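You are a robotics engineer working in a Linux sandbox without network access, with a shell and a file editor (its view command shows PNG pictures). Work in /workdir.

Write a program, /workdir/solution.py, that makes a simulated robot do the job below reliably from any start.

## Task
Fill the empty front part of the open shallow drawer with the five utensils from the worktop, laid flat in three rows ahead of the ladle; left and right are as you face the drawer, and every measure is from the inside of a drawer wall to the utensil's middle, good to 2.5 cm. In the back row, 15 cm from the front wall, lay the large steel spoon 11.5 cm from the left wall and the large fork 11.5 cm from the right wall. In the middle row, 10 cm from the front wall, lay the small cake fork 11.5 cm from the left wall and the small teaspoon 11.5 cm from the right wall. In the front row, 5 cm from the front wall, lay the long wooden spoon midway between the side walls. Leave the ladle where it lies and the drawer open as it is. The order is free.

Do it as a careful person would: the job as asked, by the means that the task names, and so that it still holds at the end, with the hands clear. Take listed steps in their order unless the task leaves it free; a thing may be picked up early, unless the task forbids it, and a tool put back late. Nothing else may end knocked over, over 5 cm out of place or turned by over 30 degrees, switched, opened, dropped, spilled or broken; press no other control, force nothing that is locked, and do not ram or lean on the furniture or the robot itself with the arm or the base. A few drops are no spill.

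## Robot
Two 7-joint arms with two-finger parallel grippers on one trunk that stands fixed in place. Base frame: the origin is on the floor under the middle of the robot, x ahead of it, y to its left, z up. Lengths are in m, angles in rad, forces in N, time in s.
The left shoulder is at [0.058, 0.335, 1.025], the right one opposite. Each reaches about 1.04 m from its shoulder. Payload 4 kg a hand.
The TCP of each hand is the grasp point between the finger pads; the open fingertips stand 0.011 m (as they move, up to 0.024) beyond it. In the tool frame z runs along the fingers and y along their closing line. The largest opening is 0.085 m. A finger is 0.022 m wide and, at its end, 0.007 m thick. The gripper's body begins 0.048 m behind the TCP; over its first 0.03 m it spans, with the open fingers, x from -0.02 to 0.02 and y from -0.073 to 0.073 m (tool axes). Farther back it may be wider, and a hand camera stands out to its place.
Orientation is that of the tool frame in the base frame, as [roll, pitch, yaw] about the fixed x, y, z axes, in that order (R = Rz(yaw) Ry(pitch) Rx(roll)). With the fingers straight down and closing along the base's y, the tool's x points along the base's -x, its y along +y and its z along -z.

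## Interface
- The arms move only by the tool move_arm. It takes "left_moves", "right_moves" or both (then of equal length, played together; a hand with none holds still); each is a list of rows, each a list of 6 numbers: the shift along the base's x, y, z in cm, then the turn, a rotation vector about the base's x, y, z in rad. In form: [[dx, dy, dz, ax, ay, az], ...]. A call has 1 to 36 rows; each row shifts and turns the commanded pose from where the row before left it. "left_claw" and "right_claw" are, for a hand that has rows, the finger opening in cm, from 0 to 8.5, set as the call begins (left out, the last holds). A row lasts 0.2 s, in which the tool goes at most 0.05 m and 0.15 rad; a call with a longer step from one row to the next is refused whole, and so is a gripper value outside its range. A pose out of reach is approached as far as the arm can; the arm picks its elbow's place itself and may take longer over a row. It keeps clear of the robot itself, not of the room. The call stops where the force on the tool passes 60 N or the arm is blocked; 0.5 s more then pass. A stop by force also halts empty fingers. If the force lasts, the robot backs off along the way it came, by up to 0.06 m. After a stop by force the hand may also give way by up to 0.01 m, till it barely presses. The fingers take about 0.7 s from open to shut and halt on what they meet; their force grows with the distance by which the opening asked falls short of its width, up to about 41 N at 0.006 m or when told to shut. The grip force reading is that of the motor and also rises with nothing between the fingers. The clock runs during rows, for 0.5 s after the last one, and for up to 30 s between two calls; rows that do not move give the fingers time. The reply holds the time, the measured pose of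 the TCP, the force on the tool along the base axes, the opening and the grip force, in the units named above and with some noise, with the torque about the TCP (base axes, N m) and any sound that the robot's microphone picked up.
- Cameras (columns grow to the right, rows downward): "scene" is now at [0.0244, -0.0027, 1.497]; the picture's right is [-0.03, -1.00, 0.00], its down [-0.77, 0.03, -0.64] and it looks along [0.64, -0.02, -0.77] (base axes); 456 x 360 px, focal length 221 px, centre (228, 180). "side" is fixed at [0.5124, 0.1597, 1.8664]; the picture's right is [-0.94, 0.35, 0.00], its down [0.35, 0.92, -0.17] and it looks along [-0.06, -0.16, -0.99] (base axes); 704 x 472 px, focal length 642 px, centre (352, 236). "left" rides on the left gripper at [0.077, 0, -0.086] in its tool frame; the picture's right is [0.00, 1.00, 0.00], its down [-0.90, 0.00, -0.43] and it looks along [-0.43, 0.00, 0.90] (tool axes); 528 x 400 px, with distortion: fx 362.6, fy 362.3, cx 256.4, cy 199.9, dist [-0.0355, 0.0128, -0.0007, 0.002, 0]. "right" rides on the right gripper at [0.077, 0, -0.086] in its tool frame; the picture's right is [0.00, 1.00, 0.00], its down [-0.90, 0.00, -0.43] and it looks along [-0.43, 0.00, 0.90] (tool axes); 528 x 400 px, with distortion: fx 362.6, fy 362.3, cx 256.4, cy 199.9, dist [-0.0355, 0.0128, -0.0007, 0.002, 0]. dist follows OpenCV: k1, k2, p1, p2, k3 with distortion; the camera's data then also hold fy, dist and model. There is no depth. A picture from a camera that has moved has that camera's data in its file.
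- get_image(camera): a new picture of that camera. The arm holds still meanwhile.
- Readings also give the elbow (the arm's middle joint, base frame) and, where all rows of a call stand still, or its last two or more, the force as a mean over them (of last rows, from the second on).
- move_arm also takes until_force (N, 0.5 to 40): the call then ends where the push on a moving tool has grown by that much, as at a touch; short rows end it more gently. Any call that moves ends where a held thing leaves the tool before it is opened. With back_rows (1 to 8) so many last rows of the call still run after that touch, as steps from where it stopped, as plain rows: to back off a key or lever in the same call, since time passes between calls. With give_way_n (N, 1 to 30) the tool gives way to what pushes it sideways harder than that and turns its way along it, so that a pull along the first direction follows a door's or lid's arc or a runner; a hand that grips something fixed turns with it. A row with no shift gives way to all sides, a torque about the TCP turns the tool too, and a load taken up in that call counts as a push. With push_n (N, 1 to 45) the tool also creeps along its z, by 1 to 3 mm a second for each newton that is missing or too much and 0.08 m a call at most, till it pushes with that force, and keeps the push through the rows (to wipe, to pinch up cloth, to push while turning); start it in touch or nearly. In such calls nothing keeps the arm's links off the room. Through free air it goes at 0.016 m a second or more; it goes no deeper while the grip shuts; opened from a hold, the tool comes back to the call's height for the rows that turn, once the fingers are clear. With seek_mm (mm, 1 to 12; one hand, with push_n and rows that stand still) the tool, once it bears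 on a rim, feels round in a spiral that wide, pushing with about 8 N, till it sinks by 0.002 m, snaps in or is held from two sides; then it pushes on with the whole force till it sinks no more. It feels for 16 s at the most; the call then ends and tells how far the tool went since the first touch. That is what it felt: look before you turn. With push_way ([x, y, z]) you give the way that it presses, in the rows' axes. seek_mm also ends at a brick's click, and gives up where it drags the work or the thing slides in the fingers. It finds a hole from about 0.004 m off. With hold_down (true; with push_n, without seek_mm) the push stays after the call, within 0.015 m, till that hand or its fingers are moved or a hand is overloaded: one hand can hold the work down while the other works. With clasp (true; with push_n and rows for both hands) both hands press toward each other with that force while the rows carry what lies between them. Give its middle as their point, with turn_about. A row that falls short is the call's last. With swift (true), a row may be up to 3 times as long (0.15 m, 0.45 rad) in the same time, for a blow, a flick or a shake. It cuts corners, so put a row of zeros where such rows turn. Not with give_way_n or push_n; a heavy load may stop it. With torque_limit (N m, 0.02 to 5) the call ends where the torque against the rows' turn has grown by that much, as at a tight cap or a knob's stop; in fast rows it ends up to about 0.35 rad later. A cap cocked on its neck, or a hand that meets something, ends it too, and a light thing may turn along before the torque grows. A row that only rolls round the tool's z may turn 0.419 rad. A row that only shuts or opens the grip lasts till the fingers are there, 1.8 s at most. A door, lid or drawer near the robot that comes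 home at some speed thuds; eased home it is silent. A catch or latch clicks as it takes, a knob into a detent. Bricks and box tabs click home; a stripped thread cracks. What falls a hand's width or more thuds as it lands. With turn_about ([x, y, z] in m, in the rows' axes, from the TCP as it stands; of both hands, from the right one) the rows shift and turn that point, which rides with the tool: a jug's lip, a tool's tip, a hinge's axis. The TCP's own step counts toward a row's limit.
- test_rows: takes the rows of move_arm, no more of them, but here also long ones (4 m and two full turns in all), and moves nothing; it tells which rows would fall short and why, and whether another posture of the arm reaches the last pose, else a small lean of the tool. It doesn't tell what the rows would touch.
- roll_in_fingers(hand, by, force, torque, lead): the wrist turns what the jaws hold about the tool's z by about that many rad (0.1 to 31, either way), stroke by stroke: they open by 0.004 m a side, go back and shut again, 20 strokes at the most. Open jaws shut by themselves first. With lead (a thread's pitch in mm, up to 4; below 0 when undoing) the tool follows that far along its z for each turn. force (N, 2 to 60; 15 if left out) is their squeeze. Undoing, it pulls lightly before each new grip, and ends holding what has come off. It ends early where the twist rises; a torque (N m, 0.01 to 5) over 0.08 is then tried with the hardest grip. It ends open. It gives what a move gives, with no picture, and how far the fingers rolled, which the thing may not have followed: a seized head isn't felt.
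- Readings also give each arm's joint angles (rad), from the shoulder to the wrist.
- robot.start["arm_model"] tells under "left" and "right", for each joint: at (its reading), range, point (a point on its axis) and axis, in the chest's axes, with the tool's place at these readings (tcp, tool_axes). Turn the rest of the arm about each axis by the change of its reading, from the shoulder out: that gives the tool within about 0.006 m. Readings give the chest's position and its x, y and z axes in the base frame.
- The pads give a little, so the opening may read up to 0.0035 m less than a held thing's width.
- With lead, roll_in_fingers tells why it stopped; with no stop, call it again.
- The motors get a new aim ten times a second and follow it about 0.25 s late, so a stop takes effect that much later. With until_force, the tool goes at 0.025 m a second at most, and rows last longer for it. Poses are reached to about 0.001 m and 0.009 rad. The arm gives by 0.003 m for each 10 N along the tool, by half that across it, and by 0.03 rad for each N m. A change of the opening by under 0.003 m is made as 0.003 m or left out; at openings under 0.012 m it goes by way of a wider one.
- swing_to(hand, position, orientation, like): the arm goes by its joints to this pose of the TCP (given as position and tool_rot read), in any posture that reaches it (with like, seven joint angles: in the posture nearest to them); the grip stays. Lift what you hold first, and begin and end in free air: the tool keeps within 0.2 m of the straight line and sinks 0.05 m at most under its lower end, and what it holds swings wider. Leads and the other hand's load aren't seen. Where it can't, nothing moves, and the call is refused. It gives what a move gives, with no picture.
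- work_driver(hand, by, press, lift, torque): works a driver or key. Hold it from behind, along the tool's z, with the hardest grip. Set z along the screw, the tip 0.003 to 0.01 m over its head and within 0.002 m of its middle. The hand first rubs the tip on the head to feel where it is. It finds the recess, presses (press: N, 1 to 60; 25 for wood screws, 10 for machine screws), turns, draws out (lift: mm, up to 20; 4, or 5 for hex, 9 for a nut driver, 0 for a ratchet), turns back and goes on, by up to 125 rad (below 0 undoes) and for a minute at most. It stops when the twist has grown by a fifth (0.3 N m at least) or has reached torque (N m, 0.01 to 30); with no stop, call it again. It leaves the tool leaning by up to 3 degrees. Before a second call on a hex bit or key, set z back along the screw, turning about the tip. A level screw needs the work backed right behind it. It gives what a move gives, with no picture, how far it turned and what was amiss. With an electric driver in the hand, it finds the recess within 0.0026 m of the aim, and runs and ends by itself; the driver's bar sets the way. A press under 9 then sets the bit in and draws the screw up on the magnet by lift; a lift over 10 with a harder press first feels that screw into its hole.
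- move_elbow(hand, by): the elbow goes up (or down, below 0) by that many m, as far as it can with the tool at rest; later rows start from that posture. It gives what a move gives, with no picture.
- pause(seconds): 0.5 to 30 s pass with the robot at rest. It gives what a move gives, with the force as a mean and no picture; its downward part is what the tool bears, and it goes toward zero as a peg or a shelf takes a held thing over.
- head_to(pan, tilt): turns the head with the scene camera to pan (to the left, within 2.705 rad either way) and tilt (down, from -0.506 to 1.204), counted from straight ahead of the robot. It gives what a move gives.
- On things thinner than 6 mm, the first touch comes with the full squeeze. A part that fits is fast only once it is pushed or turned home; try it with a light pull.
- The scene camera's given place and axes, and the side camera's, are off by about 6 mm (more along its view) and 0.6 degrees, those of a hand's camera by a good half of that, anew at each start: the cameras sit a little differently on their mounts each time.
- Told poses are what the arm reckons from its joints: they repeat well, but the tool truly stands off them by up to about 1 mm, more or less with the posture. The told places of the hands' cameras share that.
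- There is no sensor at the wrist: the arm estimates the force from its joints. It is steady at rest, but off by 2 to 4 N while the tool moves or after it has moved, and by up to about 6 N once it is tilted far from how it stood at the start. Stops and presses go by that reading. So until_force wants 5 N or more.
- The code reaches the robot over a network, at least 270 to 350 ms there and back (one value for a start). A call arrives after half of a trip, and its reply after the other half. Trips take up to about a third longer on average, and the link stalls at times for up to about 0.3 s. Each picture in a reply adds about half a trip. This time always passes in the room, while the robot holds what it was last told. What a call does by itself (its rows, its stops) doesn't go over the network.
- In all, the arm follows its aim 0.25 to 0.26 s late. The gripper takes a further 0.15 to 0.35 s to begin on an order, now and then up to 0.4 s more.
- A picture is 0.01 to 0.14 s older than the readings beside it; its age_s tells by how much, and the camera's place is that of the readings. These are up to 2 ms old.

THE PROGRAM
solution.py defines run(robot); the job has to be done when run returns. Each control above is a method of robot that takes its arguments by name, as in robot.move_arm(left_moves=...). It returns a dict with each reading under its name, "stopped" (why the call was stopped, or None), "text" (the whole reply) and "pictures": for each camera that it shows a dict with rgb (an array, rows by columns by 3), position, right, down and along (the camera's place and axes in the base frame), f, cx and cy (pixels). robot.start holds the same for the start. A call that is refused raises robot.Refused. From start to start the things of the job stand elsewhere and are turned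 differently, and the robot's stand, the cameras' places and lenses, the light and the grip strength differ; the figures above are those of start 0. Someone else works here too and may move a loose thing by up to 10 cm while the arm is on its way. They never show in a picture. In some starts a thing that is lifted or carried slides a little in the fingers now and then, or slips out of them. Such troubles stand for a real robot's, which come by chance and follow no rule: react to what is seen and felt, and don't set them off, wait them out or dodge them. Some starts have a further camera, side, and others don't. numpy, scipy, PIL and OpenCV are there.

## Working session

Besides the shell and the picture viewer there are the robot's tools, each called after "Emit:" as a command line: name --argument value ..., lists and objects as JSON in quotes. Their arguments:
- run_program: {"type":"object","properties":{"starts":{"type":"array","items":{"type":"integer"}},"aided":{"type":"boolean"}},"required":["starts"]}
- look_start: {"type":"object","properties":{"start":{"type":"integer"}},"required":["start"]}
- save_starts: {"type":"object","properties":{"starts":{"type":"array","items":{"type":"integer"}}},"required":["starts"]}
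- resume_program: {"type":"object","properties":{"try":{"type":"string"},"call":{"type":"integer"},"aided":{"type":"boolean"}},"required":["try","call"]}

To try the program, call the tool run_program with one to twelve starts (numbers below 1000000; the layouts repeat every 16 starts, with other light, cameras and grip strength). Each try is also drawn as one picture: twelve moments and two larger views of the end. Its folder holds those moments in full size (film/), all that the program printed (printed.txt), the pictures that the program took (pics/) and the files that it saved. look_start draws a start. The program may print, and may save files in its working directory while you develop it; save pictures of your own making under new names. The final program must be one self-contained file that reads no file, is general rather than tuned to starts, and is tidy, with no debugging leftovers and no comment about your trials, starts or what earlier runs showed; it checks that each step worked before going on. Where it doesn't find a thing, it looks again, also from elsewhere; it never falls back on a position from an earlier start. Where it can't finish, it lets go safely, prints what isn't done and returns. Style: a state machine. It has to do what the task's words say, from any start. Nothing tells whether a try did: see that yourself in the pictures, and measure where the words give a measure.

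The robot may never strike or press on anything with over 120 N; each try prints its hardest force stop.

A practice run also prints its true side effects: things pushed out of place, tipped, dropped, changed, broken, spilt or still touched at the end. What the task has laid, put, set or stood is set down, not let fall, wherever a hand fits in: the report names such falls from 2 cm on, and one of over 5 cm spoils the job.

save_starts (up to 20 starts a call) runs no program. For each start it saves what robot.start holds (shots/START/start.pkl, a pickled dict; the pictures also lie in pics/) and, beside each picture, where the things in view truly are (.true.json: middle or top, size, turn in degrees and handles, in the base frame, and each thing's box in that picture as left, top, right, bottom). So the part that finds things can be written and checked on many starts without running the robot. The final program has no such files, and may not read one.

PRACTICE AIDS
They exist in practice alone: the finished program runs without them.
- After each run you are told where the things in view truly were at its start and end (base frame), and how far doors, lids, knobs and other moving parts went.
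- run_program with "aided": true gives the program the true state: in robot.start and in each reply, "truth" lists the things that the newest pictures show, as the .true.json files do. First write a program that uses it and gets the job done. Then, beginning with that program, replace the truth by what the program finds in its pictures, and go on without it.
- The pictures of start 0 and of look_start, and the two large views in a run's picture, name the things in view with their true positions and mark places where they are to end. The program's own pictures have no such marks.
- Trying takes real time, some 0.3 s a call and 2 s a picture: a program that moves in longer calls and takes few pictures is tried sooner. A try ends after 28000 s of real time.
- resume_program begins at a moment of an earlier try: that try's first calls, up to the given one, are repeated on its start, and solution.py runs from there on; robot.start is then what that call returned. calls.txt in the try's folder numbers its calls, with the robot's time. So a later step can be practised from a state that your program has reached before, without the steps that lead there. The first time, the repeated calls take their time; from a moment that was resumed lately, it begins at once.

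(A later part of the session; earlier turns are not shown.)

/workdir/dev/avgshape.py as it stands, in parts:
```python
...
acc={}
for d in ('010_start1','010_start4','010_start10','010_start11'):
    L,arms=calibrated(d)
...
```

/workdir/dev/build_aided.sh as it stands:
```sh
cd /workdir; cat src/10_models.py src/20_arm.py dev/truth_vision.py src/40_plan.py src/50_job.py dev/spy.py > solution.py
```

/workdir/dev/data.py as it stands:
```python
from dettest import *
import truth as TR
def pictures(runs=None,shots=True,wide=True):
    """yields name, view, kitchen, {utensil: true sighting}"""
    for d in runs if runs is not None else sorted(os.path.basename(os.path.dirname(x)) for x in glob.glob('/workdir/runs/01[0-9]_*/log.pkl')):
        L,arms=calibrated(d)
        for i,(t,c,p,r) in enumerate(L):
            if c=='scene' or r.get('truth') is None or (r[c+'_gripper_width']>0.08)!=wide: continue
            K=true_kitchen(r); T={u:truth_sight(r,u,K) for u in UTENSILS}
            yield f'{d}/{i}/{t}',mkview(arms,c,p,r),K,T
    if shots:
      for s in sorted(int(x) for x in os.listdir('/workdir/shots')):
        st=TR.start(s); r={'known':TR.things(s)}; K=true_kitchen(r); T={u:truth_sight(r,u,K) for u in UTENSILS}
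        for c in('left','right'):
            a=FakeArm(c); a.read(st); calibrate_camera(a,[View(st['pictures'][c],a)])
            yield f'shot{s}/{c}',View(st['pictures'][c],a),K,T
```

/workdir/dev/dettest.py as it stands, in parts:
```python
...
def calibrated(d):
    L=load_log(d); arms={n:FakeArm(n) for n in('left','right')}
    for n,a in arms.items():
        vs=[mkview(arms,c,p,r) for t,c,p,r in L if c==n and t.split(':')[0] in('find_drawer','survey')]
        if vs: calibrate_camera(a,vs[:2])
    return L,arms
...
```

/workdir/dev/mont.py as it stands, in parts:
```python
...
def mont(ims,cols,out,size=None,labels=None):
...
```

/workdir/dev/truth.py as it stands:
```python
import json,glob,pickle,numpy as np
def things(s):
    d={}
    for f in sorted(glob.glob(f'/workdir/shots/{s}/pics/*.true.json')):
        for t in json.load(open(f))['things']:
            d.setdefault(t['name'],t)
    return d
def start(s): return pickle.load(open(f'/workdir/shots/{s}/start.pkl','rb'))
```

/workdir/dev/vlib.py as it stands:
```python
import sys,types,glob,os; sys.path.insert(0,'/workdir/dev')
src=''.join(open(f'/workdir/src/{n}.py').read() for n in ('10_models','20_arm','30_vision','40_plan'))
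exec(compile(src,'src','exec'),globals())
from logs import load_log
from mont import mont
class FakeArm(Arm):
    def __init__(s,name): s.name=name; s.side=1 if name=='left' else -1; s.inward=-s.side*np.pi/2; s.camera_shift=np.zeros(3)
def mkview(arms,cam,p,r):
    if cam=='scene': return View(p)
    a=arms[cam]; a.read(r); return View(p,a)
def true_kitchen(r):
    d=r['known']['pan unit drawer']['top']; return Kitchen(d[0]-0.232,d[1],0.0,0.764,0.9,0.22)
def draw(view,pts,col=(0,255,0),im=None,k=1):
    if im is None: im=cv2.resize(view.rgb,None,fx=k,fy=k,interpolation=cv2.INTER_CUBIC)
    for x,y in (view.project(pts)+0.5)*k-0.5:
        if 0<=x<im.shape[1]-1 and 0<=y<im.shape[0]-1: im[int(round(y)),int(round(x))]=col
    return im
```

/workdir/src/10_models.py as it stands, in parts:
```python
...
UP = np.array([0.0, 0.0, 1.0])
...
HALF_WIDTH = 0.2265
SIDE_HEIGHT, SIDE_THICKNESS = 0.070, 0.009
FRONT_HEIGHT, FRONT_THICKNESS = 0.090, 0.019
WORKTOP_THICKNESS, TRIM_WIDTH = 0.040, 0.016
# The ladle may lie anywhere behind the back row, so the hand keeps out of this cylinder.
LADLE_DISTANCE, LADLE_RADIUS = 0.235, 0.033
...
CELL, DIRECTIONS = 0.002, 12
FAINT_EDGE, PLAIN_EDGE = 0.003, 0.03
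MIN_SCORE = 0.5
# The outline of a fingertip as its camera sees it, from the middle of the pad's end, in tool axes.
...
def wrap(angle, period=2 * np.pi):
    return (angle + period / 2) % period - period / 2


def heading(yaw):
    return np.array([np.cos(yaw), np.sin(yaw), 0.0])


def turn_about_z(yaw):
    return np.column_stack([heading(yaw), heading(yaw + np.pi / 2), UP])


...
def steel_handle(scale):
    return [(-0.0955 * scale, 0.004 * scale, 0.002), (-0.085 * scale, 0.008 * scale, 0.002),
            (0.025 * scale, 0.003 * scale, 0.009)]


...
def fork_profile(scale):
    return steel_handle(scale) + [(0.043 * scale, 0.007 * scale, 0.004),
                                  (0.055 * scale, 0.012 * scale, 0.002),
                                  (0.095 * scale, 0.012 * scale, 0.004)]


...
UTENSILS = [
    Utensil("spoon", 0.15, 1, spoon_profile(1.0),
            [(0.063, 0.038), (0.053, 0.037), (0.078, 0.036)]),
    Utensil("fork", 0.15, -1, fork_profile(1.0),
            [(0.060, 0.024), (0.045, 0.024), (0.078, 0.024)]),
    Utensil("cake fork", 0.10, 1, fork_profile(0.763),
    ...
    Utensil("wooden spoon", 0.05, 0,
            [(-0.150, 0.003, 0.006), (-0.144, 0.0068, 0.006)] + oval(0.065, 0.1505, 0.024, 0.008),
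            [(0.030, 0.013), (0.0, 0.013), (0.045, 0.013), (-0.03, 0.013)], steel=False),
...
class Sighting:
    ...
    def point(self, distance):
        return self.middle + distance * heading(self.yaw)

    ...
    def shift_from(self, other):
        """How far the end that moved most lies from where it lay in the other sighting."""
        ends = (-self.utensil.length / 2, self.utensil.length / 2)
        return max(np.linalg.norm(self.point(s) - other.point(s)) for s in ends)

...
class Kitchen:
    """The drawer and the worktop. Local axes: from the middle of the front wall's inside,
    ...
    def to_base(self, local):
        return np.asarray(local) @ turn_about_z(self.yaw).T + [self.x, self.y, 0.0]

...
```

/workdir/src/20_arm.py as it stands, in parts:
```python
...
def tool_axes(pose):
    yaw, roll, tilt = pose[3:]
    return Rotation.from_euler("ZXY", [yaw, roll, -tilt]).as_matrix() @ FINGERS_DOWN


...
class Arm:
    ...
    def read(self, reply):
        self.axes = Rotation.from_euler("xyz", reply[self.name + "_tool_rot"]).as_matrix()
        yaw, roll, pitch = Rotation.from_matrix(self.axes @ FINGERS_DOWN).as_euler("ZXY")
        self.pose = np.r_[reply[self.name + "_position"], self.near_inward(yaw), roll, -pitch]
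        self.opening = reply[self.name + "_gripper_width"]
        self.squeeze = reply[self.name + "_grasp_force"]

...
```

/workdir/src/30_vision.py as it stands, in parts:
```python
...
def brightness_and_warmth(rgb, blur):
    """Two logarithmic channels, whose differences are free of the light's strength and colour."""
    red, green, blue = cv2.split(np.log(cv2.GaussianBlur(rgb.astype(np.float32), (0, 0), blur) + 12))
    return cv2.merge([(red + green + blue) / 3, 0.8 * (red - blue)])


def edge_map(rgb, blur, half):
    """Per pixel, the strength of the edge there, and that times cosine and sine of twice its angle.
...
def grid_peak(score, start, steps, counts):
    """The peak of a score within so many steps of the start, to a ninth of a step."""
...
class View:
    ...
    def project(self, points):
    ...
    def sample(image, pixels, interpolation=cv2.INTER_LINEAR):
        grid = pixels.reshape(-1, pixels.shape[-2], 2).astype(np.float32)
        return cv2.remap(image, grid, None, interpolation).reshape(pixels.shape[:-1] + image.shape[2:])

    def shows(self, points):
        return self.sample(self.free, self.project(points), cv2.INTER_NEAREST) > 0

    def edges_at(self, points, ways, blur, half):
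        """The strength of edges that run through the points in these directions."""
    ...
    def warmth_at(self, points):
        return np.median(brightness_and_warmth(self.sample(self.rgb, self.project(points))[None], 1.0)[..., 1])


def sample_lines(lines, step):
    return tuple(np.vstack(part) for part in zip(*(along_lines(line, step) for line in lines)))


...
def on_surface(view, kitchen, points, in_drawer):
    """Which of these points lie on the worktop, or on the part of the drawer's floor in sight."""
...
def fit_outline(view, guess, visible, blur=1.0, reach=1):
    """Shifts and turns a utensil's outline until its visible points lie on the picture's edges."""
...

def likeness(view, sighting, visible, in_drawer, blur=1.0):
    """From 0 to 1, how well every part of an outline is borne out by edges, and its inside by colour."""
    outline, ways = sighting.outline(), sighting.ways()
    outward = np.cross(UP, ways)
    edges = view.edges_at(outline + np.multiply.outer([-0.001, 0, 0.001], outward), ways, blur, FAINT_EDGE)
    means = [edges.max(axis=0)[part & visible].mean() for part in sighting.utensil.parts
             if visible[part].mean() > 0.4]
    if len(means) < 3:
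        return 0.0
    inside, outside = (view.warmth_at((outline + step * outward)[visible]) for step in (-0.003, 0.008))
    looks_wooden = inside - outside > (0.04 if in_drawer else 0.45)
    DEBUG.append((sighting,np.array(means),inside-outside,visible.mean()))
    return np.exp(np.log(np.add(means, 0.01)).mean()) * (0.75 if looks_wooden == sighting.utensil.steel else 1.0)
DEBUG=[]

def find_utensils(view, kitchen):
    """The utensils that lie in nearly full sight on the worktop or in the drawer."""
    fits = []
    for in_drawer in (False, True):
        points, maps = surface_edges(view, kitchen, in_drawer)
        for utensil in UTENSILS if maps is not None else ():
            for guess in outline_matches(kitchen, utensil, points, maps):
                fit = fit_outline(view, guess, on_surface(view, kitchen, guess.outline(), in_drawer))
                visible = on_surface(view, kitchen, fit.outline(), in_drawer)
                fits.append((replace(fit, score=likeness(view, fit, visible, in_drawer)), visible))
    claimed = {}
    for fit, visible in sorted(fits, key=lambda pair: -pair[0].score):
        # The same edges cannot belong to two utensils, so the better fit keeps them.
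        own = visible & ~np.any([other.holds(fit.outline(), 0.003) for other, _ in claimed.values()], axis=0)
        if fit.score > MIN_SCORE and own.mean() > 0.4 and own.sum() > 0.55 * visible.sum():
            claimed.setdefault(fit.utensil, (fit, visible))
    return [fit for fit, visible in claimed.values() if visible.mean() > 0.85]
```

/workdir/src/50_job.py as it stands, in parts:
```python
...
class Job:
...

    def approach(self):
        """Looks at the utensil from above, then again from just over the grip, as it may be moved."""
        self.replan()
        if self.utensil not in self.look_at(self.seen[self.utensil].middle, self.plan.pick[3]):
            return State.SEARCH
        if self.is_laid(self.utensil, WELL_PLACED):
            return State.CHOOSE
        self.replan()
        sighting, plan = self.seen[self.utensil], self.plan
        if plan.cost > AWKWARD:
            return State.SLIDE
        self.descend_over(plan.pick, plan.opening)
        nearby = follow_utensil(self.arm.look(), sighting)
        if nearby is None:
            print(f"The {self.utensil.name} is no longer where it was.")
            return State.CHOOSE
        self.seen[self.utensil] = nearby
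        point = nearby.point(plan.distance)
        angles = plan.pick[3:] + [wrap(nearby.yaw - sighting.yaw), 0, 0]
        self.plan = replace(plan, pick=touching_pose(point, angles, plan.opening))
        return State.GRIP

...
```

```bash
cd /workdir && python3 - <<'EOF'
p='src/30_vision.py'; s=open(p).read()
a=s.index('def likeness'); b=s.index('def find_utensils')
s=s[:a]+'''def likeness(view, sighting, visible, in_drawer, blur=1.0):
    """From 0 to 1, how well even the weakest parts of an outline are borne out by edges."""
    outline, ways = sighting.outline(), sighting.ways()
    outward = np.cross(UP, ways)
    edges = view.edges_at(outline + np.multiply.outer([-0.001, 0, 0.001], outward), ways, blur, FAINT_EDGE)
    means = sorted(edges.max(axis=0)[part & visible].mean() for part in sighting.utensil.parts
                   if visible[part].mean() > 0.4)
    if len(means) < 4:
        return 0.0
    # Steel is greyer than the drawer, and not much warmer in colour than the worktop.
    inside, outside = (view.warmth_at((outline + step * outward)[visible]) for step in (-0.003, 0.008))
    too_warm = (inside - outside - (0.0 if in_drawer else 0.42)) * sighting.utensil.steel
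    return np.mean(means[:3]) * np.interp(too_warm, (0, 0.2), (1, 0.6))


'''+s[b:]
s=s.rstrip()+'''


def follow_utensil(view, kitchen, sighting):
    """The utensil as seen from just above it, or None if it no longer lies about where it was."""
    in_drawer = kitchen.in_drawer(sighting.middle)
    visible = on_surface(view, kitchen, sighting.outline(), in_drawer)
    if visible.mean() < 0.2:
        return None
    fit = fit_outline(view, sighting, visible, blur=1.8)
    score=likeness(view, fit, on_surface(view, kitchen, fit.outline(), in_drawer), in_drawer, blur=1.8)
    return replace(fit,score=score)


def kitchen_lines(kitchen, step):
    """Points and directions, in local axes, on the edges of the drawer and of the worktop's front."""
    floor, edge, half = kitchen.floor, kitchen.edge, HALF_WIDTH
    across = [(0, floor + FRONT_HEIGHT, half), (-FRONT_THICKNESS, floor + FRONT_HEIGHT, half), (0, floor, half),
              (edge, kitchen.top, 0.35), (edge + TRIM_WIDTH, kitchen.top, 0.35)]
    lengthwise = [(half, floor + SIDE_HEIGHT), (half + SIDE_THICKNESS, floor + SIDE_HEIGHT), (half, floor)]
    lines = [[(u, -v, z), (u, v, z)] for u, z, v in across]
    lines += [[(0.01, side * v, z), (0.19, side * v, z)] for v, z in lengthwise for side in (1, -1)]
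    return sample_lines(lines, step)
'''
open(p,'w').write(s)
p='src/10_models.py'; s=open(p).read(); s=s.replace("MIN_SCORE = 0.5","MIN_SCORE = 0.3"); open(p,'w').write(s)
EOF
cd dev; cat > evalfollow.py <<'EOF'
from data import *
rng=np.random.default_rng(0); E=[];Fs=[];W=[]
for name,v,K,T in pictures(shots=False,wide=False):
    tag=name.split('/')[2]
    if not tag.startswith('approach'): continue
    u=[u for u in UTENSILS if u.name==tag.split(':')[1]][0]; ts=T[u]
    if np.linalg.norm((ts.middle-v.tcp)[:2])>0.08: continue
    g=replace(ts,middle=ts.middle+np.r_[rng.normal(0,0.002,2),0],yaw=ts.yaw+rng.normal(0,0.01))
    f=follow_utensil(v,K,g)
    if f is None: print('none',name); continue
    d=(f.point(u.grips[0][0])-ts.point(u.grips[0][0]))@turn_about_z(ts.yaw)*1000
    E.append((UTENSILS.index(u),*d[:2],np.degrees(wrap(f.yaw-ts.yaw)),f.score)); W.append((f.score,name,v,f))
    for k in range(3):
        a=rng.uniform(0,6.3); r=rng.uniform(0.015,0.05)
        f=follow_utensil(v,K,replace(ts,middle=ts.middle+r*heading(a),yaw=ts.yaw+rng.normal(0,0.05)))
        if f and f.shift_from(ts)>0.008: Fs.append(f.score)
E=np.array(E)
for u in range(5):
    e=E[E[:,0]==u,1:]; print(u,len(e),e.mean(0).round(1),e.std(0).round(1),np.abs(e).max(0).round(1),np.sort(e[:,3])[:4].round(2))
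print(np.sort(Fs)[::-1][:12].round(2),len(Fs))
W.sort(key=lambda w:w[0])
mont([draw(v,f.outline()) for _,_,v,f in W[:6]],3,'a.png',labels=[f'{s:.2f} {n}' for s,n,_,_ in W[:6]])
EOF
python3 evalfollow.py
```

```text
0 23 [-0.2  0.1  0.7  0.7] [1.2 1.1 0.7 0.1] [3.5 1.8 1.8 0.9] [0.36 0.39 0.46 0.51]
1 20 [ 3.  -0.4  0.4  0.5] [2.7 0.8 0.8 0.1] [6.9 2.2 1.6 0.7] [0.25 0.33 0.33 0.34]
2 16 [-1.8 -0.4 -0.1  0.6] [1.2 0.9 1.  0.1] [4.2 2.  1.6 0.7] [0.38 0.44 0.46 0.55]
3 24 [ 0.1 -0.1  0.1  0.7] [1.5 0.6 0.8 0.1] [3.6 1.6 1.6 0.9] [0.57 0.64 0.65 0.68]
4 32 [ 0.4  0.2 -0.1  0.8] [1.6 0.5 0.3 0.1] [5.  1.7 0.7 1. ] [0.53 0.58 0.59 0.62]
[0.52 0.52 0.51 0.5  0.48 0.46 0.46 0.44 0.42 0.41 0.41 0.39] 339
```

View /workdir/dev/a.png

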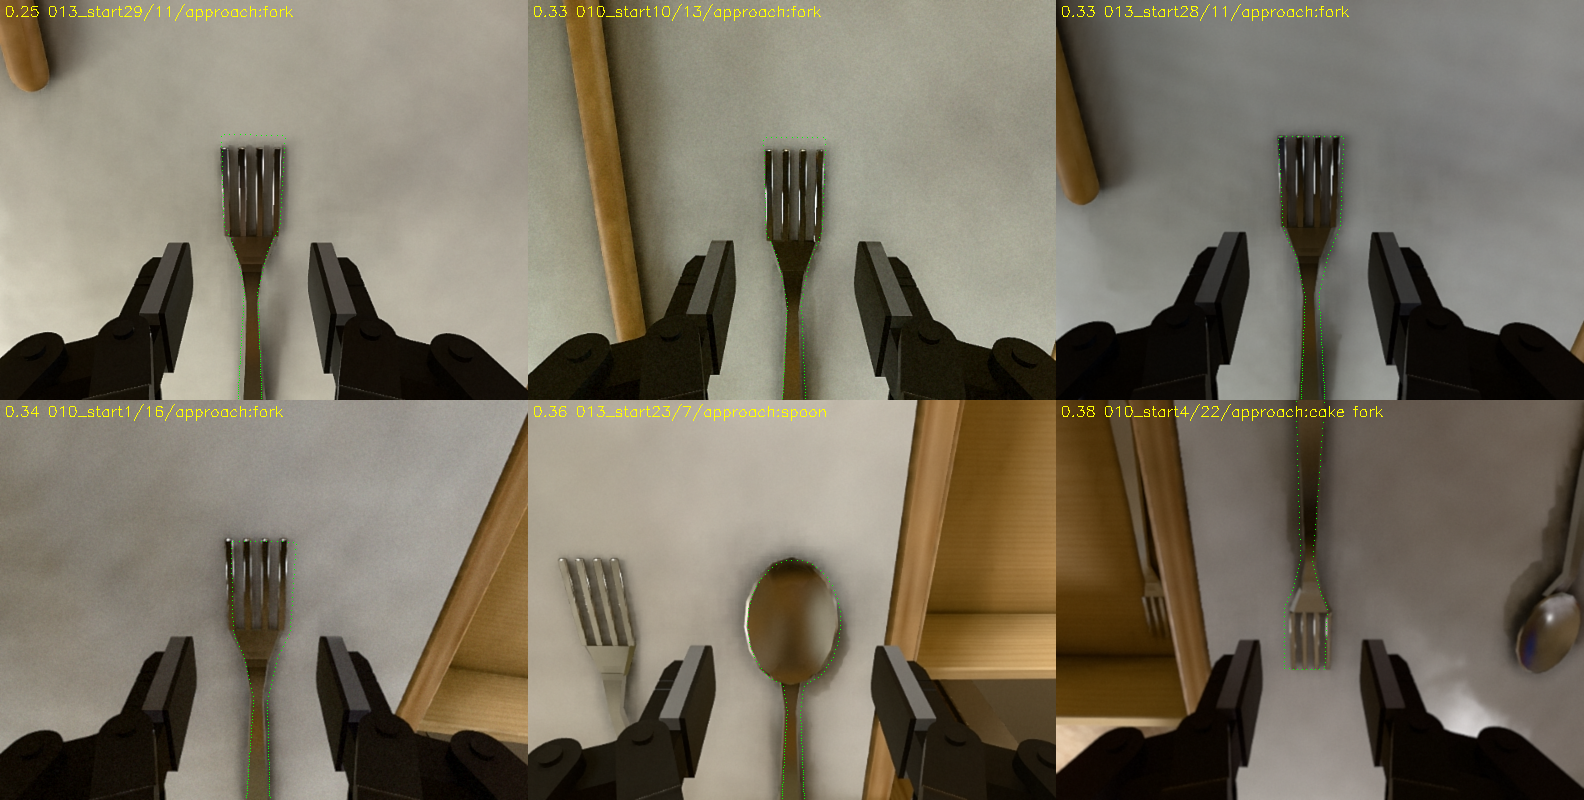

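```bash
cd /workdir/dev; cat > avg.py <<'EOF'
from data import *
A={u:[] for u in UTENSILS}; k=5
for name,v,K,T in pictures(shots=False,wide=False):
    tag=name.split('/')[2]
    if not tag.startswith('approach'): continue
    u=[u for u in UTENSILS if u.name==tag.split(':')[1]][0]; ts=T[u]
    if np.linalg.norm((ts.middle-v.tcp)[:2])>0.08 or K.in_drawer(ts.middle) or abs(v.tool_axes[2,1])>0.05: continue
    S=np.arange(-0.16,0.16,0.001/k); Wd=np.arange(-0.028,0.028,0.001/k)
    P=np.stack(np.broadcast_arrays(S,Wd[:,None],np.interp(S,u.profile[:,0],u.profile[:,2])),-1)
    P=ts.middle+P@turn_about_z(ts.yaw).T
    im=v.sample(v.rgb,v.project(P)).astype(np.float32); m=v.shows(P)
    # centre sideways by symmetry of the head
    c=brightness_and_warmth(im,2)[...,1]; hd=(S>0.2*u.length)&(S<0.45*u.length)
    sh=max(range(-12,13),key=lambda d:-np.mean((np.roll(c,d,0)-np.roll(c,d,0)[::-1])[30:-30][:,hd]**2))
    A[u].append((np.roll(im,sh,0),np.roll(m,sh,0)))
ims=[]
for u,a in A.items():
    m=np.array([x[1] for x in a])[...,None]; im=((np.array([x[0] for x in a])*m).sum(0)/np.maximum(m.sum(0),1)); im=np.clip(im*1.3,0,255).astype(np.uint8)
    for s,w,_ in u.outline: cv2.circle(im,(int((s+0.16)*1000*k),int((w+0.028)*1000*k)),1,(0,255,0),-1)
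    for s in range(-150,160,10): cv2.line(im,((s+160)*k,0),((s+160)*k,8),(255,0,0)); cv2.putText(im,str(s),((s+160)*k-8,20),0,0.35,(255,0,0))
    ims.append(im[:,300:]); print(u.name,len(a))
mont(ims,1,'a.png')
EOF
python3 avg.py
```

```text
spoon 14
fork 15
cake fork 16
teaspoon 17
wooden spoon 7
```

View /workdir/dev/a.png

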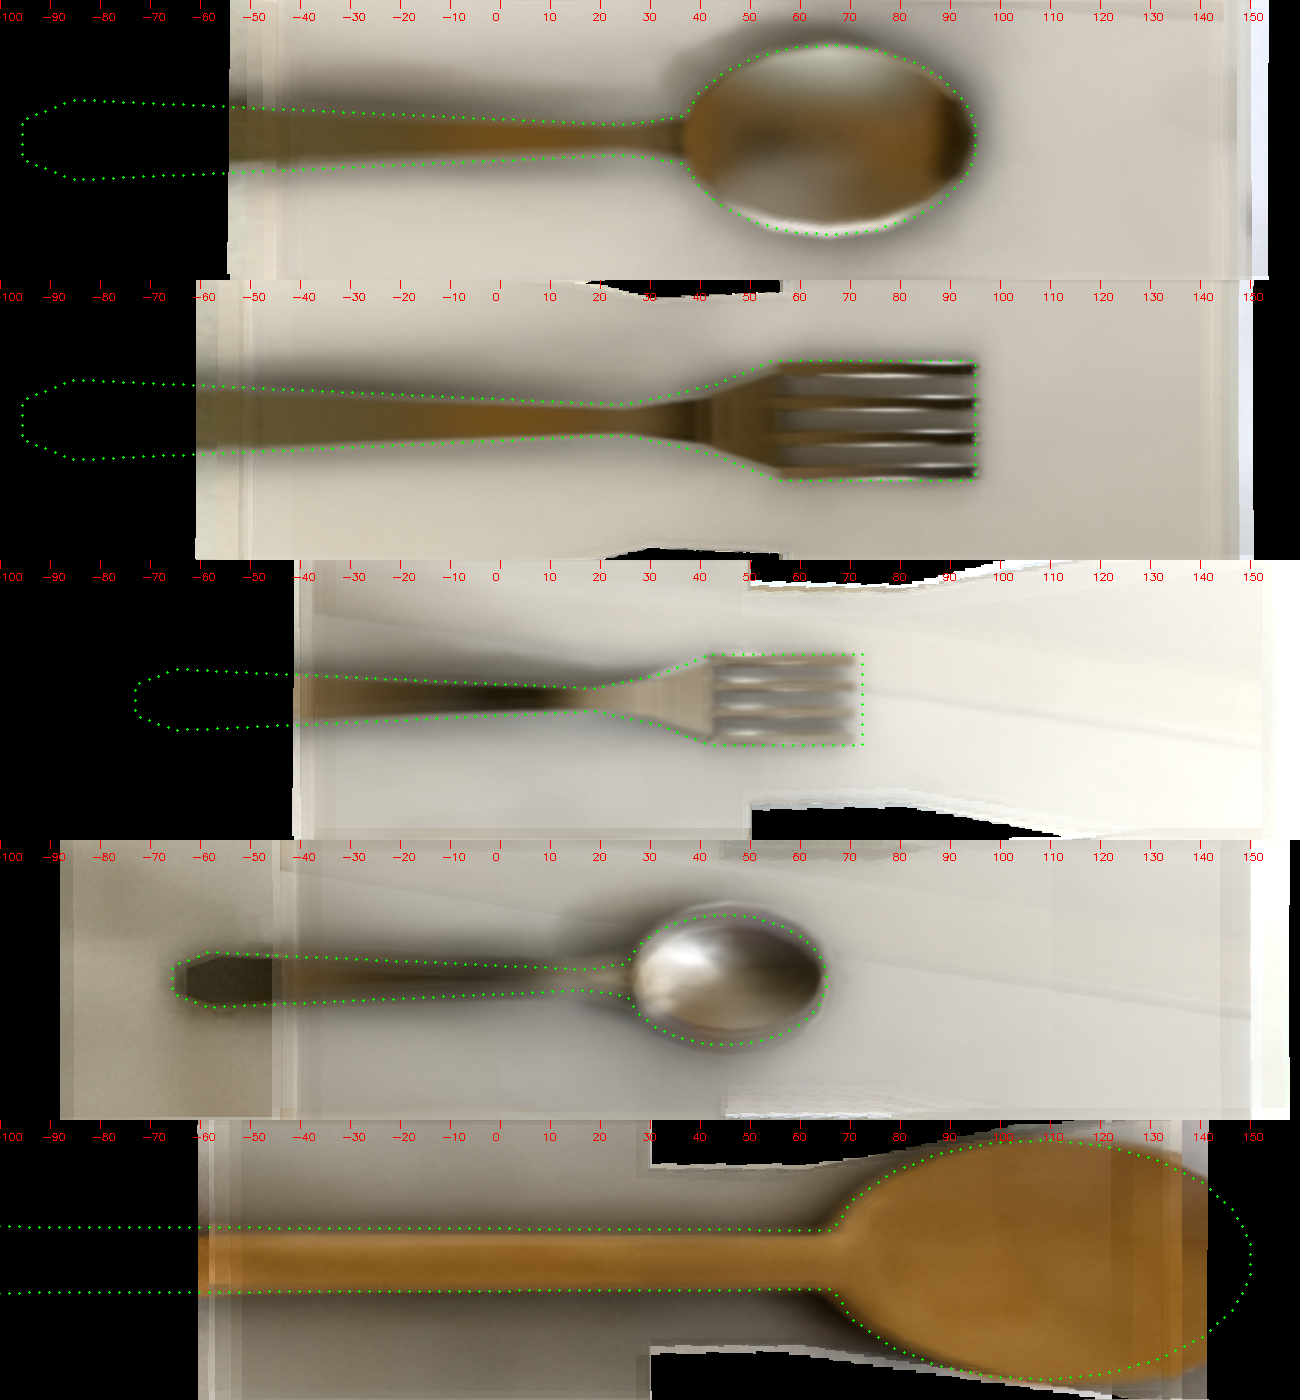

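```bash
cd /workdir && python3 - <<'EOF'
p='src/10_models.py'; s=open(p).read()
s=s.replace("(-0.085 * scale, 0.008 * scale, 0.002),\n            (0.025 * scale, 0.003 * scale, 0.009)]","(-0.085 * scale, 0.0077 * scale, 0.002),\n            (0.025 * scale, 0.0026 * scale, 0.009)]")
s=s.replace("(0.043 * scale, 0.007 * scale, 0.004)","(0.042 * scale, 0.0052 * scale, 0.004)").replace("(0.055 * scale, 0.012 * scale, 0.002)","(0.056 * scale, 0.0118 * scale, 0.002)").replace("(0.095 * scale, 0.012 * scale, 0.004)","(0.095 * scale, 0.0118 * scale, 0.004)")
s=s.replace("(-0.144, 0.0068, 0.006)","(-0.144, 0.0065, 0.006)")
open(p,'w').write(s)
p='src/30_vision.py'; s=open(p).read(); s=s.replace("blur=1.8","blur=2.8"); open(p,'w').write(s)
EOF
cd dev; python3 evalfollow.py; cat > showk.py <<'EOF'
from data import *
ims=[]
for d,idx in (('013_start16',(1,2)),('013_start24',(3,4)),('013_start29',(0,1))):
    L,arms=calibrated(d)
    for i in idx:
        t,c,p,r=L[i]; v=mkview(arms,c,p,r); K=true_kitchen(r)
        if c=='scene': v.rgb=v.rgb
        e=edge_map(v.rgb,1.0,0.03)[...,0]
        P=K.to_base(kitchen_lines(K,0.01)[0])
        ims.append(draw(v,P,im=v.rgb.copy())); ims.append(draw(v,P,(255,0,0),im=np.dstack([(e*255).astype(np.uint8)]*3)))
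mont(ims,4,'a.png')
EOF
python3 showk.py
```

```text
0 23 [-0.3 -0.2  0.4  0.7] [1.3 1.  0.5 0.1] [3.3 2.2 1.6 0.9] [0.56 0.57 0.57 0.58]
1 20 [ 0.3 -0.1 -0.1  0.8] [1.  0.4 0.4 0.1] [2.6 0.9 0.8 0.9] [0.52 0.66 0.66 0.67]
2 16 [-2.  -0.   0.   0.7] [1.2 0.4 0.4 0.1] [4.5 0.8 0.8 0.9] [0.58 0.63 0.63 0.63]
3 24 [ 0.5 -0.1 -0.1  0.7] [1.2 0.6 0.5 0.1] [3.6 1.8 1.8 0.9] [0.59 0.62 0.63 0.63]
4 32 [ 0.4  0.2 -0.1  0.9] [1.6 0.5 0.4 0.1] [4.9 1.4 1.  1. ] [0.63 0.64 0.71 0.75]
[0.55 0.53 0.52 0.51 0.49 0.49 0.48 0.48 0.44 0.44 0.43 0.4 ] 337
```

View /workdir/dev/a.png

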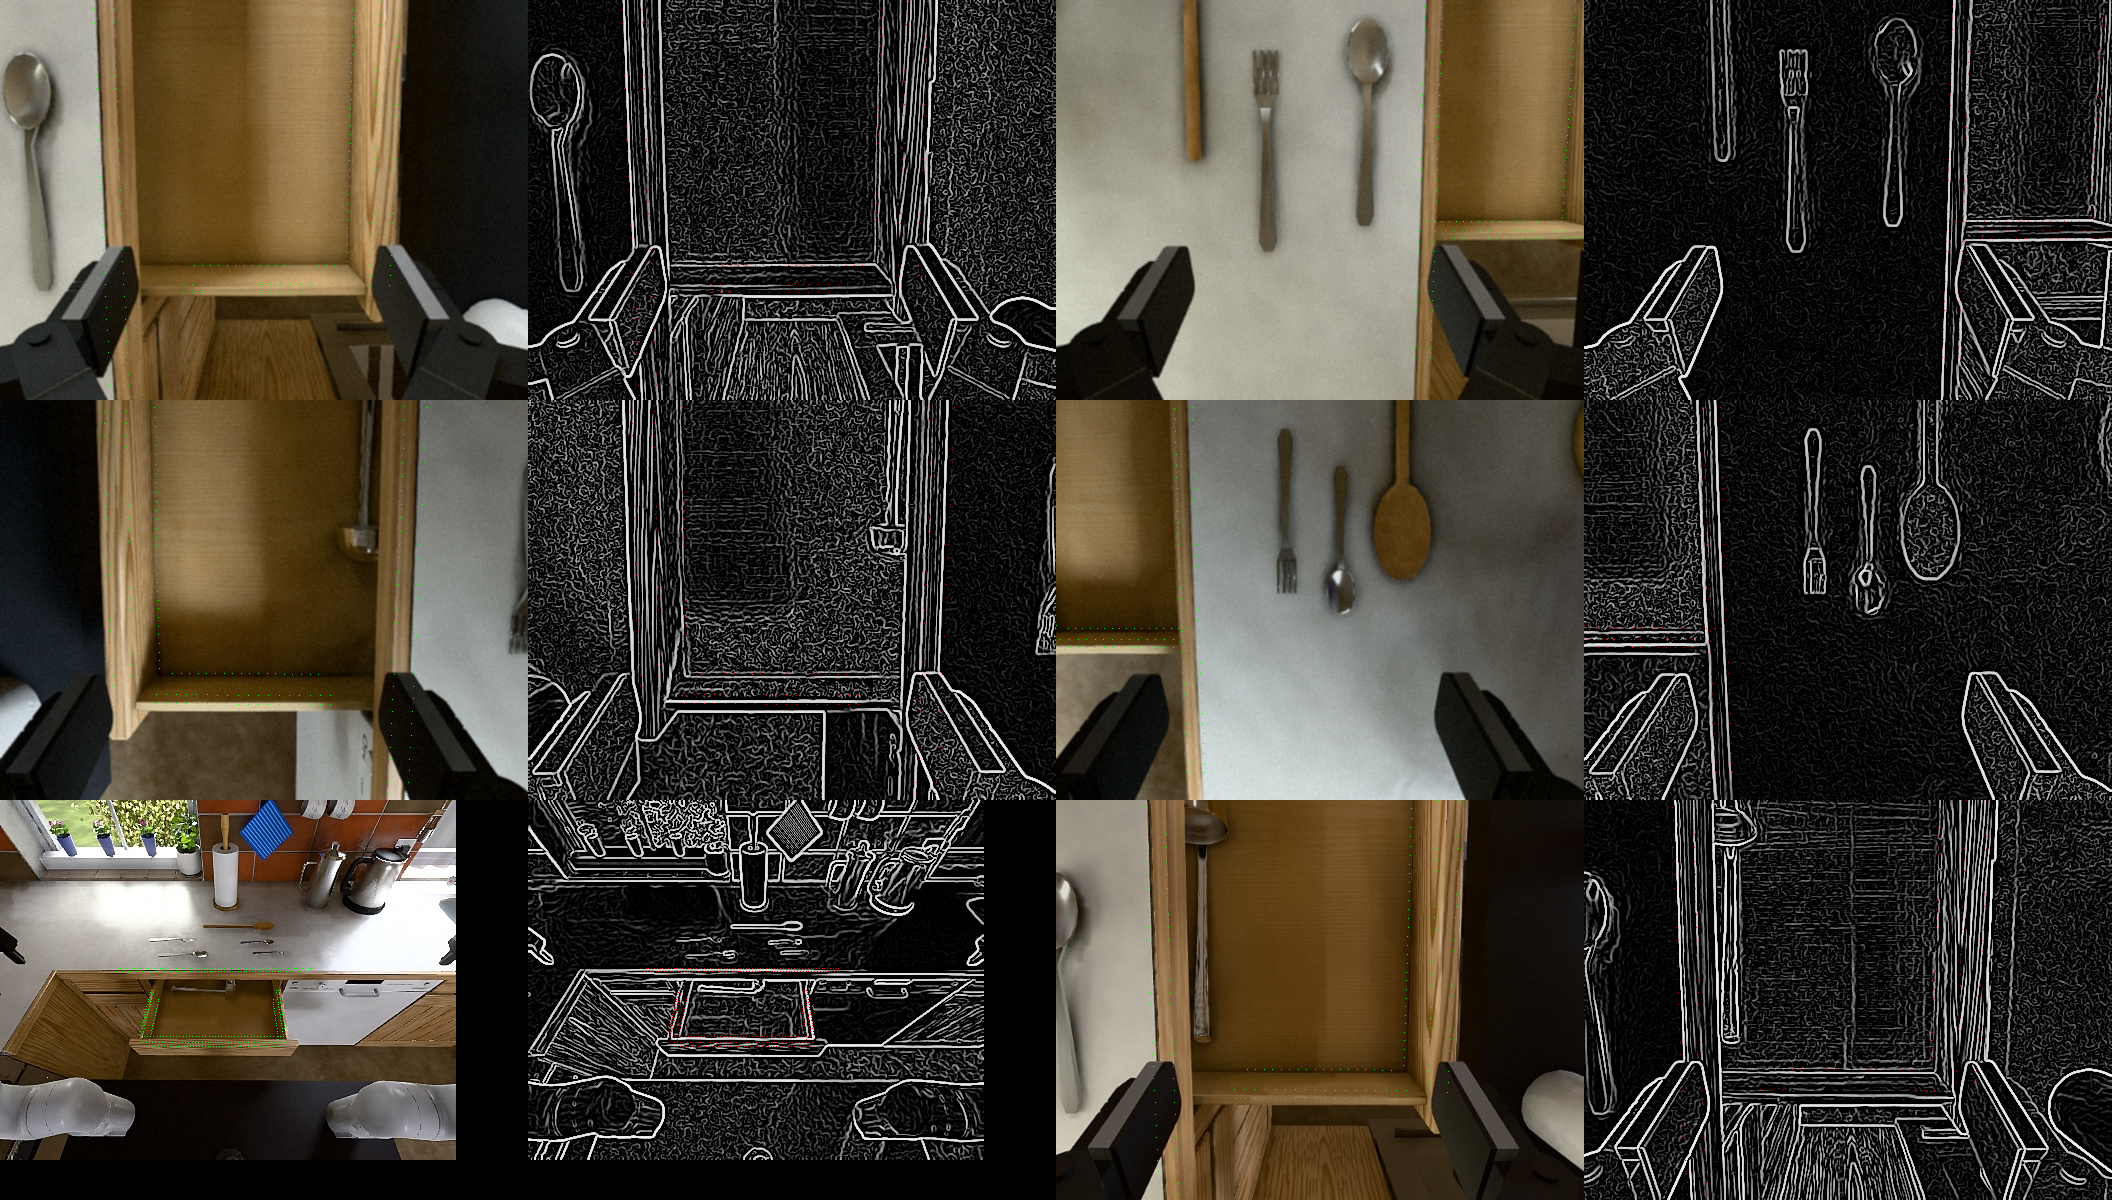

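```bash
cd /workdir && python3 - <<'EOF'
p='src/30_vision.py'; s=open(p).read()
a=s.index('def kitchen_lines')
s=s[:a]+'''def kitchen_lines(kitchen, spacing):
    """Points and directions on the edges of the drawer, and on the line behind the worktop's trim."""
    floor, half = kitchen.floor, HALF_WIDTH
    across = [(0, floor + FRONT_HEIGHT, half), (-FRONT_THICKNESS, floor + FRONT_HEIGHT, half),
              (0, floor, half), (kitchen.edge + TRIM_WIDTH, kitchen.top, 0.35)]
    lengthwise = [(half, floor + SIDE_HEIGHT), (half + SIDE_THICKNESS, floor + SIDE_HEIGHT), (half, floor)]
    lines = [[(u, -v, z), (u, v, z)] for u, z, v in across]
    lines += [[(0.01, side * v, z), (0.19, side * v, z)] for v, z in lengthwise for side in (1, -1)]
    points, ways = sample_lines(lines, spacing)
    return kitchen.to_base(points), ways @ turn_about_z(kitchen.yaw).T


def fit_lines(views, kitchen, blur, steps, counts):
    """Moves the kitchen onto the views' edges: along x, y and z, about z, and by the drawer's opening."""
    points, ways = kitchen_lines(kitchen, 0.02)
    turning = np.cross(UP, points - [kitchen.x, kitchen.y, 0])
    opening = np.outer(points[:, 2] > kitchen.top - 0.001, heading(kitchen.yaw))

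    def score(changes):
        moved = points + changes[:, None, :3] + changes[:, 3:4, None] * turning + changes[:, 4:, None] * opening
        return sum((view.edges_at(moved, ways, blur, STRONG_EDGE) * view.shows(moved)).sum(axis=1)
                   for view in views)

    x, y, z, yaw, edge = grid_peak(score, np.zeros(5), steps, counts)
    return Kitchen(kitchen.x + x, kitchen.y + y, kitchen.yaw + yaw,
                   kitchen.floor + z, kitchen.top + z, kitchen.edge + edge)


def locate_kitchen(view):
    """Roughly where the open drawer is, anywhere within the arms' reach."""
    middle_of_reach = Kitchen(0.32, 0.0, 0.0, 0.78, 0.78 + DRAWER_DROP, 0.22)
    rough = fit_lines([view], middle_of_reach, 1.5, [0.01, 0.01, 0.02, 0.05, 0.0], [20, 25, 3, 3, 0])
    return fit_lines([view], rough, 1.0, [0.005, 0.003, 0.008, 0.015, 0.01], [4, 2, 3, 1, 3])


def fit_kitchen(views, guess):
    """The kitchen as the hand cameras see it, or None if they don't bear the guess out."""
    rough = fit_lines(views, guess, 2.5, [0.005, 0.005, 0.008, 0.02, 0.007], [6, 4, 4, 1, 2])
    kitchen = fit_lines(views, rough, 1.2, [0.0015, 0.0015, 0.002, 0.005, 0.002], [2, 2, 3, 2, 2])
    points, ways = kitchen_lines(kitchen, 0.02)
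    edges = [view.edges_at(points, ways, 1.2, PLAIN_EDGE)[view.shows(points)] for view in views]
    DEBUG.append(np.concatenate(edges).mean())
    return kitchen if np.concatenate(edges).mean() > MIN_SCORE else None
DEBUG=[]
'''
open(p,'w').write(s)
p='src/10_models.py'; s=open(p).read()
s=s.replace("FAINT_EDGE, PLAIN_EDGE = 0.003, 0.03","FAINT_EDGE, PLAIN_EDGE, STRONG_EDGE = 0.003, 0.03, 0.1").replace("WORKTOP_THICKNESS, TRIM_WIDTH = 0.040, 0.016","WORKTOP_THICKNESS, TRIM_WIDTH = 0.040, 0.016\nDRAWER_DROP = 0.136  # from the worktop down to the drawer's floor")
open(p,'w').write(s)
EOF
cd dev; cat > evalk.py <<'EOF'
from data import *
import vlib
from multiprocessing import Pool
def err(k,K): return np.round([(k.x-K.x)*1e3,(k.y-K.y)*1e3,(k.floor-K.floor)*1e3,np.degrees(k.yaw),(k.edge-K.edge)*1e3],1) if k else None
def work(d):
    L,arms=calibrated(d); K=true_kitchen(L[0][3]); V=[mkview(arms,c,p,r) for t,c,p,r in L[:5]]
    t0=time.process_time(); g=locate_kitchen(V[0]); t1=time.process_time(); k=fit_kitchen(V[1:],g); t2=time.process_time()
    return f'{d} {err(g,K)} {t1-t0:.0f}s {err(k,K)} {t2-t1:.0f}s q {vlib.DEBUG[-1]:.2f} {[np.round(a.camera_shift*1e3,1) for a in arms.values()]}'
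if __name__=='__main__':
    runs=sys.argv[1:] or sorted(os.path.basename(os.path.dirname(x)) for x in glob.glob('/workdir/runs/01[13-9]_*/log.pkl'))
    with Pool(2) as p: print('\n'.join(p.map(work,runs,1)))
EOF
OMP_NUM_THREADS=1 python3 evalk.py
```

```text
011_start11 [-10.4  -8.7 -32.9   0.5  -1.1] 2s None 2s q 0.28 [array([0., 0., 0.]), array([0., 0., 0.])]
013_start16 [-19.9 -20.8 -41.3   0.5   5.6] 2s [-14.1  -8.3 -21.6  -0.1   6.2] 2s q 0.39 [array([  1.8,  -0.7, -13.2]), array([-1.2,  0.5, -5.1])]
013_start18 [-24.9  14.8   7.6  -0.1 -24.4] 2s [  1.7   0.2  14.2  -0.2 -12.3] 2s q 0.48 [array([ 5. , -1.7, -5.5]), array([-3.8,  3.4,  2.8])]
013_start19 [-37.1 -23.9 -21.3   0.3  -3.3] 2s [-24.8 -15.1 -43.8   0.4   8.4] 2s q 0.39 [array([-3.4,  0.3, -3.3]), array([ 3.3, -0.4, -5. ])]
013_start21 [  6.8  -1.2 -17.3  -0.2  -1.1] 2s [-24.7 -24.2 -43.8   0.1   7.9] 2s q 0.47 [array([ 3.2,  2.5, -2.7]), array([ 1.1,  0.5, -2.9])]
013_start22 [-36.   13.2  44.9   0.2 -34.4] 2s [-19.9   0.9  10.4  -0.1 -13.7] 2s q 0.45 [array([-2. ,  4.5,  1. ]), array([-0.1,  1.2,  2.6])]
013_start23 [-29.9  -2.2  31.1  -0.  -30. ] 2s [  0.6   1.3  11.8   0.2 -34.6] 2s q 0.50 [array([-1.4, -1.9,  0.5]), array([ 0.7, -2.4,  4. ])]
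013_start24 [-38.8  24.2  38.7   0.1 -32.2] 2s [-19.    8.1  15.1  -0.2 -16.6] 2s q 0.34 [array([-4.7,  0.1,  0.4]), array([-1.7,  3.9,  8.6])]
013_start28 [ -8.8  -6.4 -38.2  -0.1   2.2] 2s [-23.2 -11.4 -44.9  -0.1   8.4] 2s q 0.44 [array([-4.2,  1.9,  2.9]), array([ 0.2, -0.8, -4.2])]
013_start29 [-18.8 -20.6 -56.    0.1   8.9] 2s [-25.  -10.5 -42.7   0.    8.2] 2s q 0.44 [array([-1.5,  1.5,  0.6]), array([0.4, 2.9, 2.4])]
013_start30 [-27.1 -23.3 -26.2  -0.1  -2.2] 2s [-22.8 -12.  -43.3  -0.    7.6] 2s q 0.45 [array([ 1.4, -1.2, -3.1]), array([ 4.3, -1.2,  0.7])]
```

```bash
cd /workdir/dev; cat > lines.py <<'EOF'
from data import *
runs=sorted(os.path.basename(os.path.dirname(x)) for x in glob.glob('/workdir/runs/013_*/log.pkl')); runs.remove('013_start21')
f,t=0.764,0.9
LN={'panel in':(0,0,f+.09),'panel out':(0,-.019,f+.09),'floor front':(0,0,f),'trim back':(0,.236,t),'trim front':(0,.22,t),'trim low':(0,.22,t-.04),'side in':(1,.2265,f+.07),'side out':(1,.2355,f+.07),'side floor':(1,.2265,f)}
off=np.arange(-12,13,1)*0.001; R={}
for d in runs:
    L,arms=calibrated(d); K=true_kitchen(L[0][3])
    for i,(tg,c,p,r) in enumerate(L[:5]):
        v=mkview(arms,c,p,r); kind=['scene','drawer','top','drawer','top'][i]
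        for n,(ax,a,z) in LN.items():
            row=[]
            for o in off*(2 if i==0 else 1):
                lines=[[(a+o,-.22,z),(a+o,.22,z)]] if ax==0 else [[(.02,s*(a+o),z),(.18,s*(a+o),z)] for s in(1,-1)]
                P,W=sample_lines(lines,0.01); P=K.to_base(P); m=v.shows(P)
                row.append(v.edges_at(P,W,1.0,0.1)[m].mean() if m.sum()>4 else np.nan)
            R.setdefault((kind,n),[]).append(row)
for k,a in R.items():
    a=np.array(a); 
    if np.isnan(a).mean()<0.8: print('%-7s%-12s'%k,' '.join('%2d'%(x*100) if x==x else '--' for x in np.nanmean(a,0)))
EOF
python3 lines.py 2>/dev/null
```

```text
scene  panel in     14 14 16 17 17 13 11 14 17 17 13 13 13 13 13 11  7  3  0  0  0  0  0  0  0
scene  panel out     5  5 10 12  9  7  6  7  9 12 14 15 17 17 15 11 12 17 18 16 12 13 13 13 12
scene  floor front  26 18 14 12 10  7  5  6  7  7  8  9 10 10 10 11 12 13 16 19 22 19 13  9 11
scene  trim back     8 10 12 15 17 22 26 27 28 28 24 20 18 17 14 12  7  4  2  2  2  2  1  1  1
scene  trim front   26 21 16 12 10  9  7  8  8 10 12 15 17 22 26 27 28 28 24 20 18 17 14 12  7
scene  trim low      2  1  1  2  4  7 13 18 23 27 29 31 31 32 28 24 19 16 11  8  6  6  7  8  9
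scene  side in      11 13 14 14 14 14 15 15 13 11 12 13 15 20 24 28 29 27 23 17 12  9  6  5  6
scene  side out     14 14 15 14 12 11 12 14 17 22 26 28 28 26 21 14 10  7  5  6  6  5  4  3  2
scene  side floor    2  3  3  4  5  6  8 10 12 15 16 16 16 15 15 14 13 11 11 10  8  7  8  9 14
drawer panel in     16 13 12 14 15 13  9  9 14 16 16 14 13  8  4  7 13 17 13  8  6  5  3  3  5
drawer panel out     0  1  2  6 14 20 34 46 36 13  6  6 10 14 13 15 15 14 14 16 13 12 14 15 13
drawer floor front   6  6  6  6  7  7  7  7 12 18 14  8  9 10  6  4  3  1  1  1  0  0  0  1  1
drawer trim back     5  4  6  3  6  6  4 15 18 23 44 26  4  3  0  0  0  0  0  0  0  0  0  0  0
drawer trim front    2  3  3  4  7  5  4  9 10  6  7 13 23 14  4  9  5  4  6  3  6  6  4 15 18
drawer trim low      4  5  4  4  3  3  3  2  4  9 19 37 37 15  4  2  3  4  6  6  5  6  9  8  7
drawer side in       2  3  5  6  5  3  3  2  1  1  1  1  1  5 14 20 21 21 18 11  5  0  0  2 16
drawer side out      1  1  1  1  5 14 20 21 21 18 11  5  0  0  2 16 32 35 24 17 10  4  1  0  0
drawer side floor    2  2  2  1  1  2  4  7  8  7  7 12 18 22 21 18 13  8  4  4  4  3  3  3  4
top    floor front  11  9  8  7  8 11 13 12  6  4  6 13 16 13  7  3  3  2  3  2  2  2  1  1  1
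top    trim back     4  3  5  5  6  7  4  8 13 21 36 33 11  2  0  0  0  0  0  0  0  0  0  0  0
top    trim front    0  0  0  0  0  0  0  5 11 22 30 25 15 10  5  5  4  3  5  5  6  7  4  8 13
top    trim low      6  5  4  3  5  5  4  6  7  6  9 12 15 29 36 25  9  2  0  0  0  0  0  0  0
top    side in      20 26 28 22 11  7  6  6  5  4  3  2  7 16 21 23 21 18 10  6  3  2  8 20 29
top    side out      4  3  2  7 16 21 23 21 18 10  6  3  2  8 20 29 28 23 16 11  7  4  2  1  1
top    side floor    2  2  1  2  2  4  6  6  5  4  7 16 23 26 23 17 11  8  6  5  5  4  3  2  2
```

```bash
cd /workdir/dev; cat > section.py <<'EOF'
from data import *
A=np.arange(-0.05,0.03,0.0005); Z=np.arange(0.745,0.885,0.0005); A2=np.arange(0.19,0.27,0.0005); Z3=np.arange(0.79,0.93,0.0005)
acc=[np.zeros((len(Z),len(A))) for _ in range(3)]; cnt=[a.copy() for a in acc]
for n,(name,v,K,T) in enumerate(pictures(shots=False)):
    if 'start16' in name or 'start21' in name or '011_' in name or '010_start11' in name: continue
    for k in range(3):
        for t in (np.linspace(-0.2,0.2,9) if k!=1 else (0.04,0.08,0.12,0.16,-0.04,-0.08,-0.12,-0.16)):
            a,z=np.meshgrid(A if k==0 else A2,Z if k<2 else Z3)
            P=np.stack([a,a*0+t,z],-1) if k!=1 else np.stack([a*0+abs(t),np.sign(t)*a,z],-1)
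            P=K.to_base(P); m=v.shows(P)
            if m.mean()<0.9: continue
            acc[k]+=v.edges_at(P,np.array([0,1.,0] if k!=1 else [1.,0,0]),1.0,0.05)*m; cnt[k]+=m
ims=[]
for k in range(3):
    e=acc[k]/np.maximum(cnt[k],1); aa=A if k==0 else A2; zz=Z if k<2 else Z3
    pk=np.argwhere((e==cv2.dilate(e,np.ones((21,9))))&(e>0.13)); print(k,[(round(aa[j]*1e3,1),round((zz[i]-0.764)*1e3,1),round(e[i,j],2)) for i,j in pk])
    ims.append(cv2.resize(np.clip(e*600,0,255).astype(np.uint8)[::-1],None,fx=2.5,fy=2.5))
mont(ims,3,'a.png')
EOF
python3 section.py | sed 's/np.float64//g'
```

```text
Traceback (most recent call last):
  File "/workdir/dev/section.py", line 12, in <module>
    acc[k]+=v.edges_at(P,np.array([0,1.,0] if k!=1 else [1.,0,0]),1.0,0.05)*m; cnt[k]+=m
    ^^^^^^^^^^^^^^^^^^^^^^^^^^^^^^^^^^^^^^^^^^^^^^^^^^^^^^^^^^^^^^^^^^^^^^^^^
ValueError: operands could not be broadcast together with shapes (280,160) (280,161) (280,160) 
```

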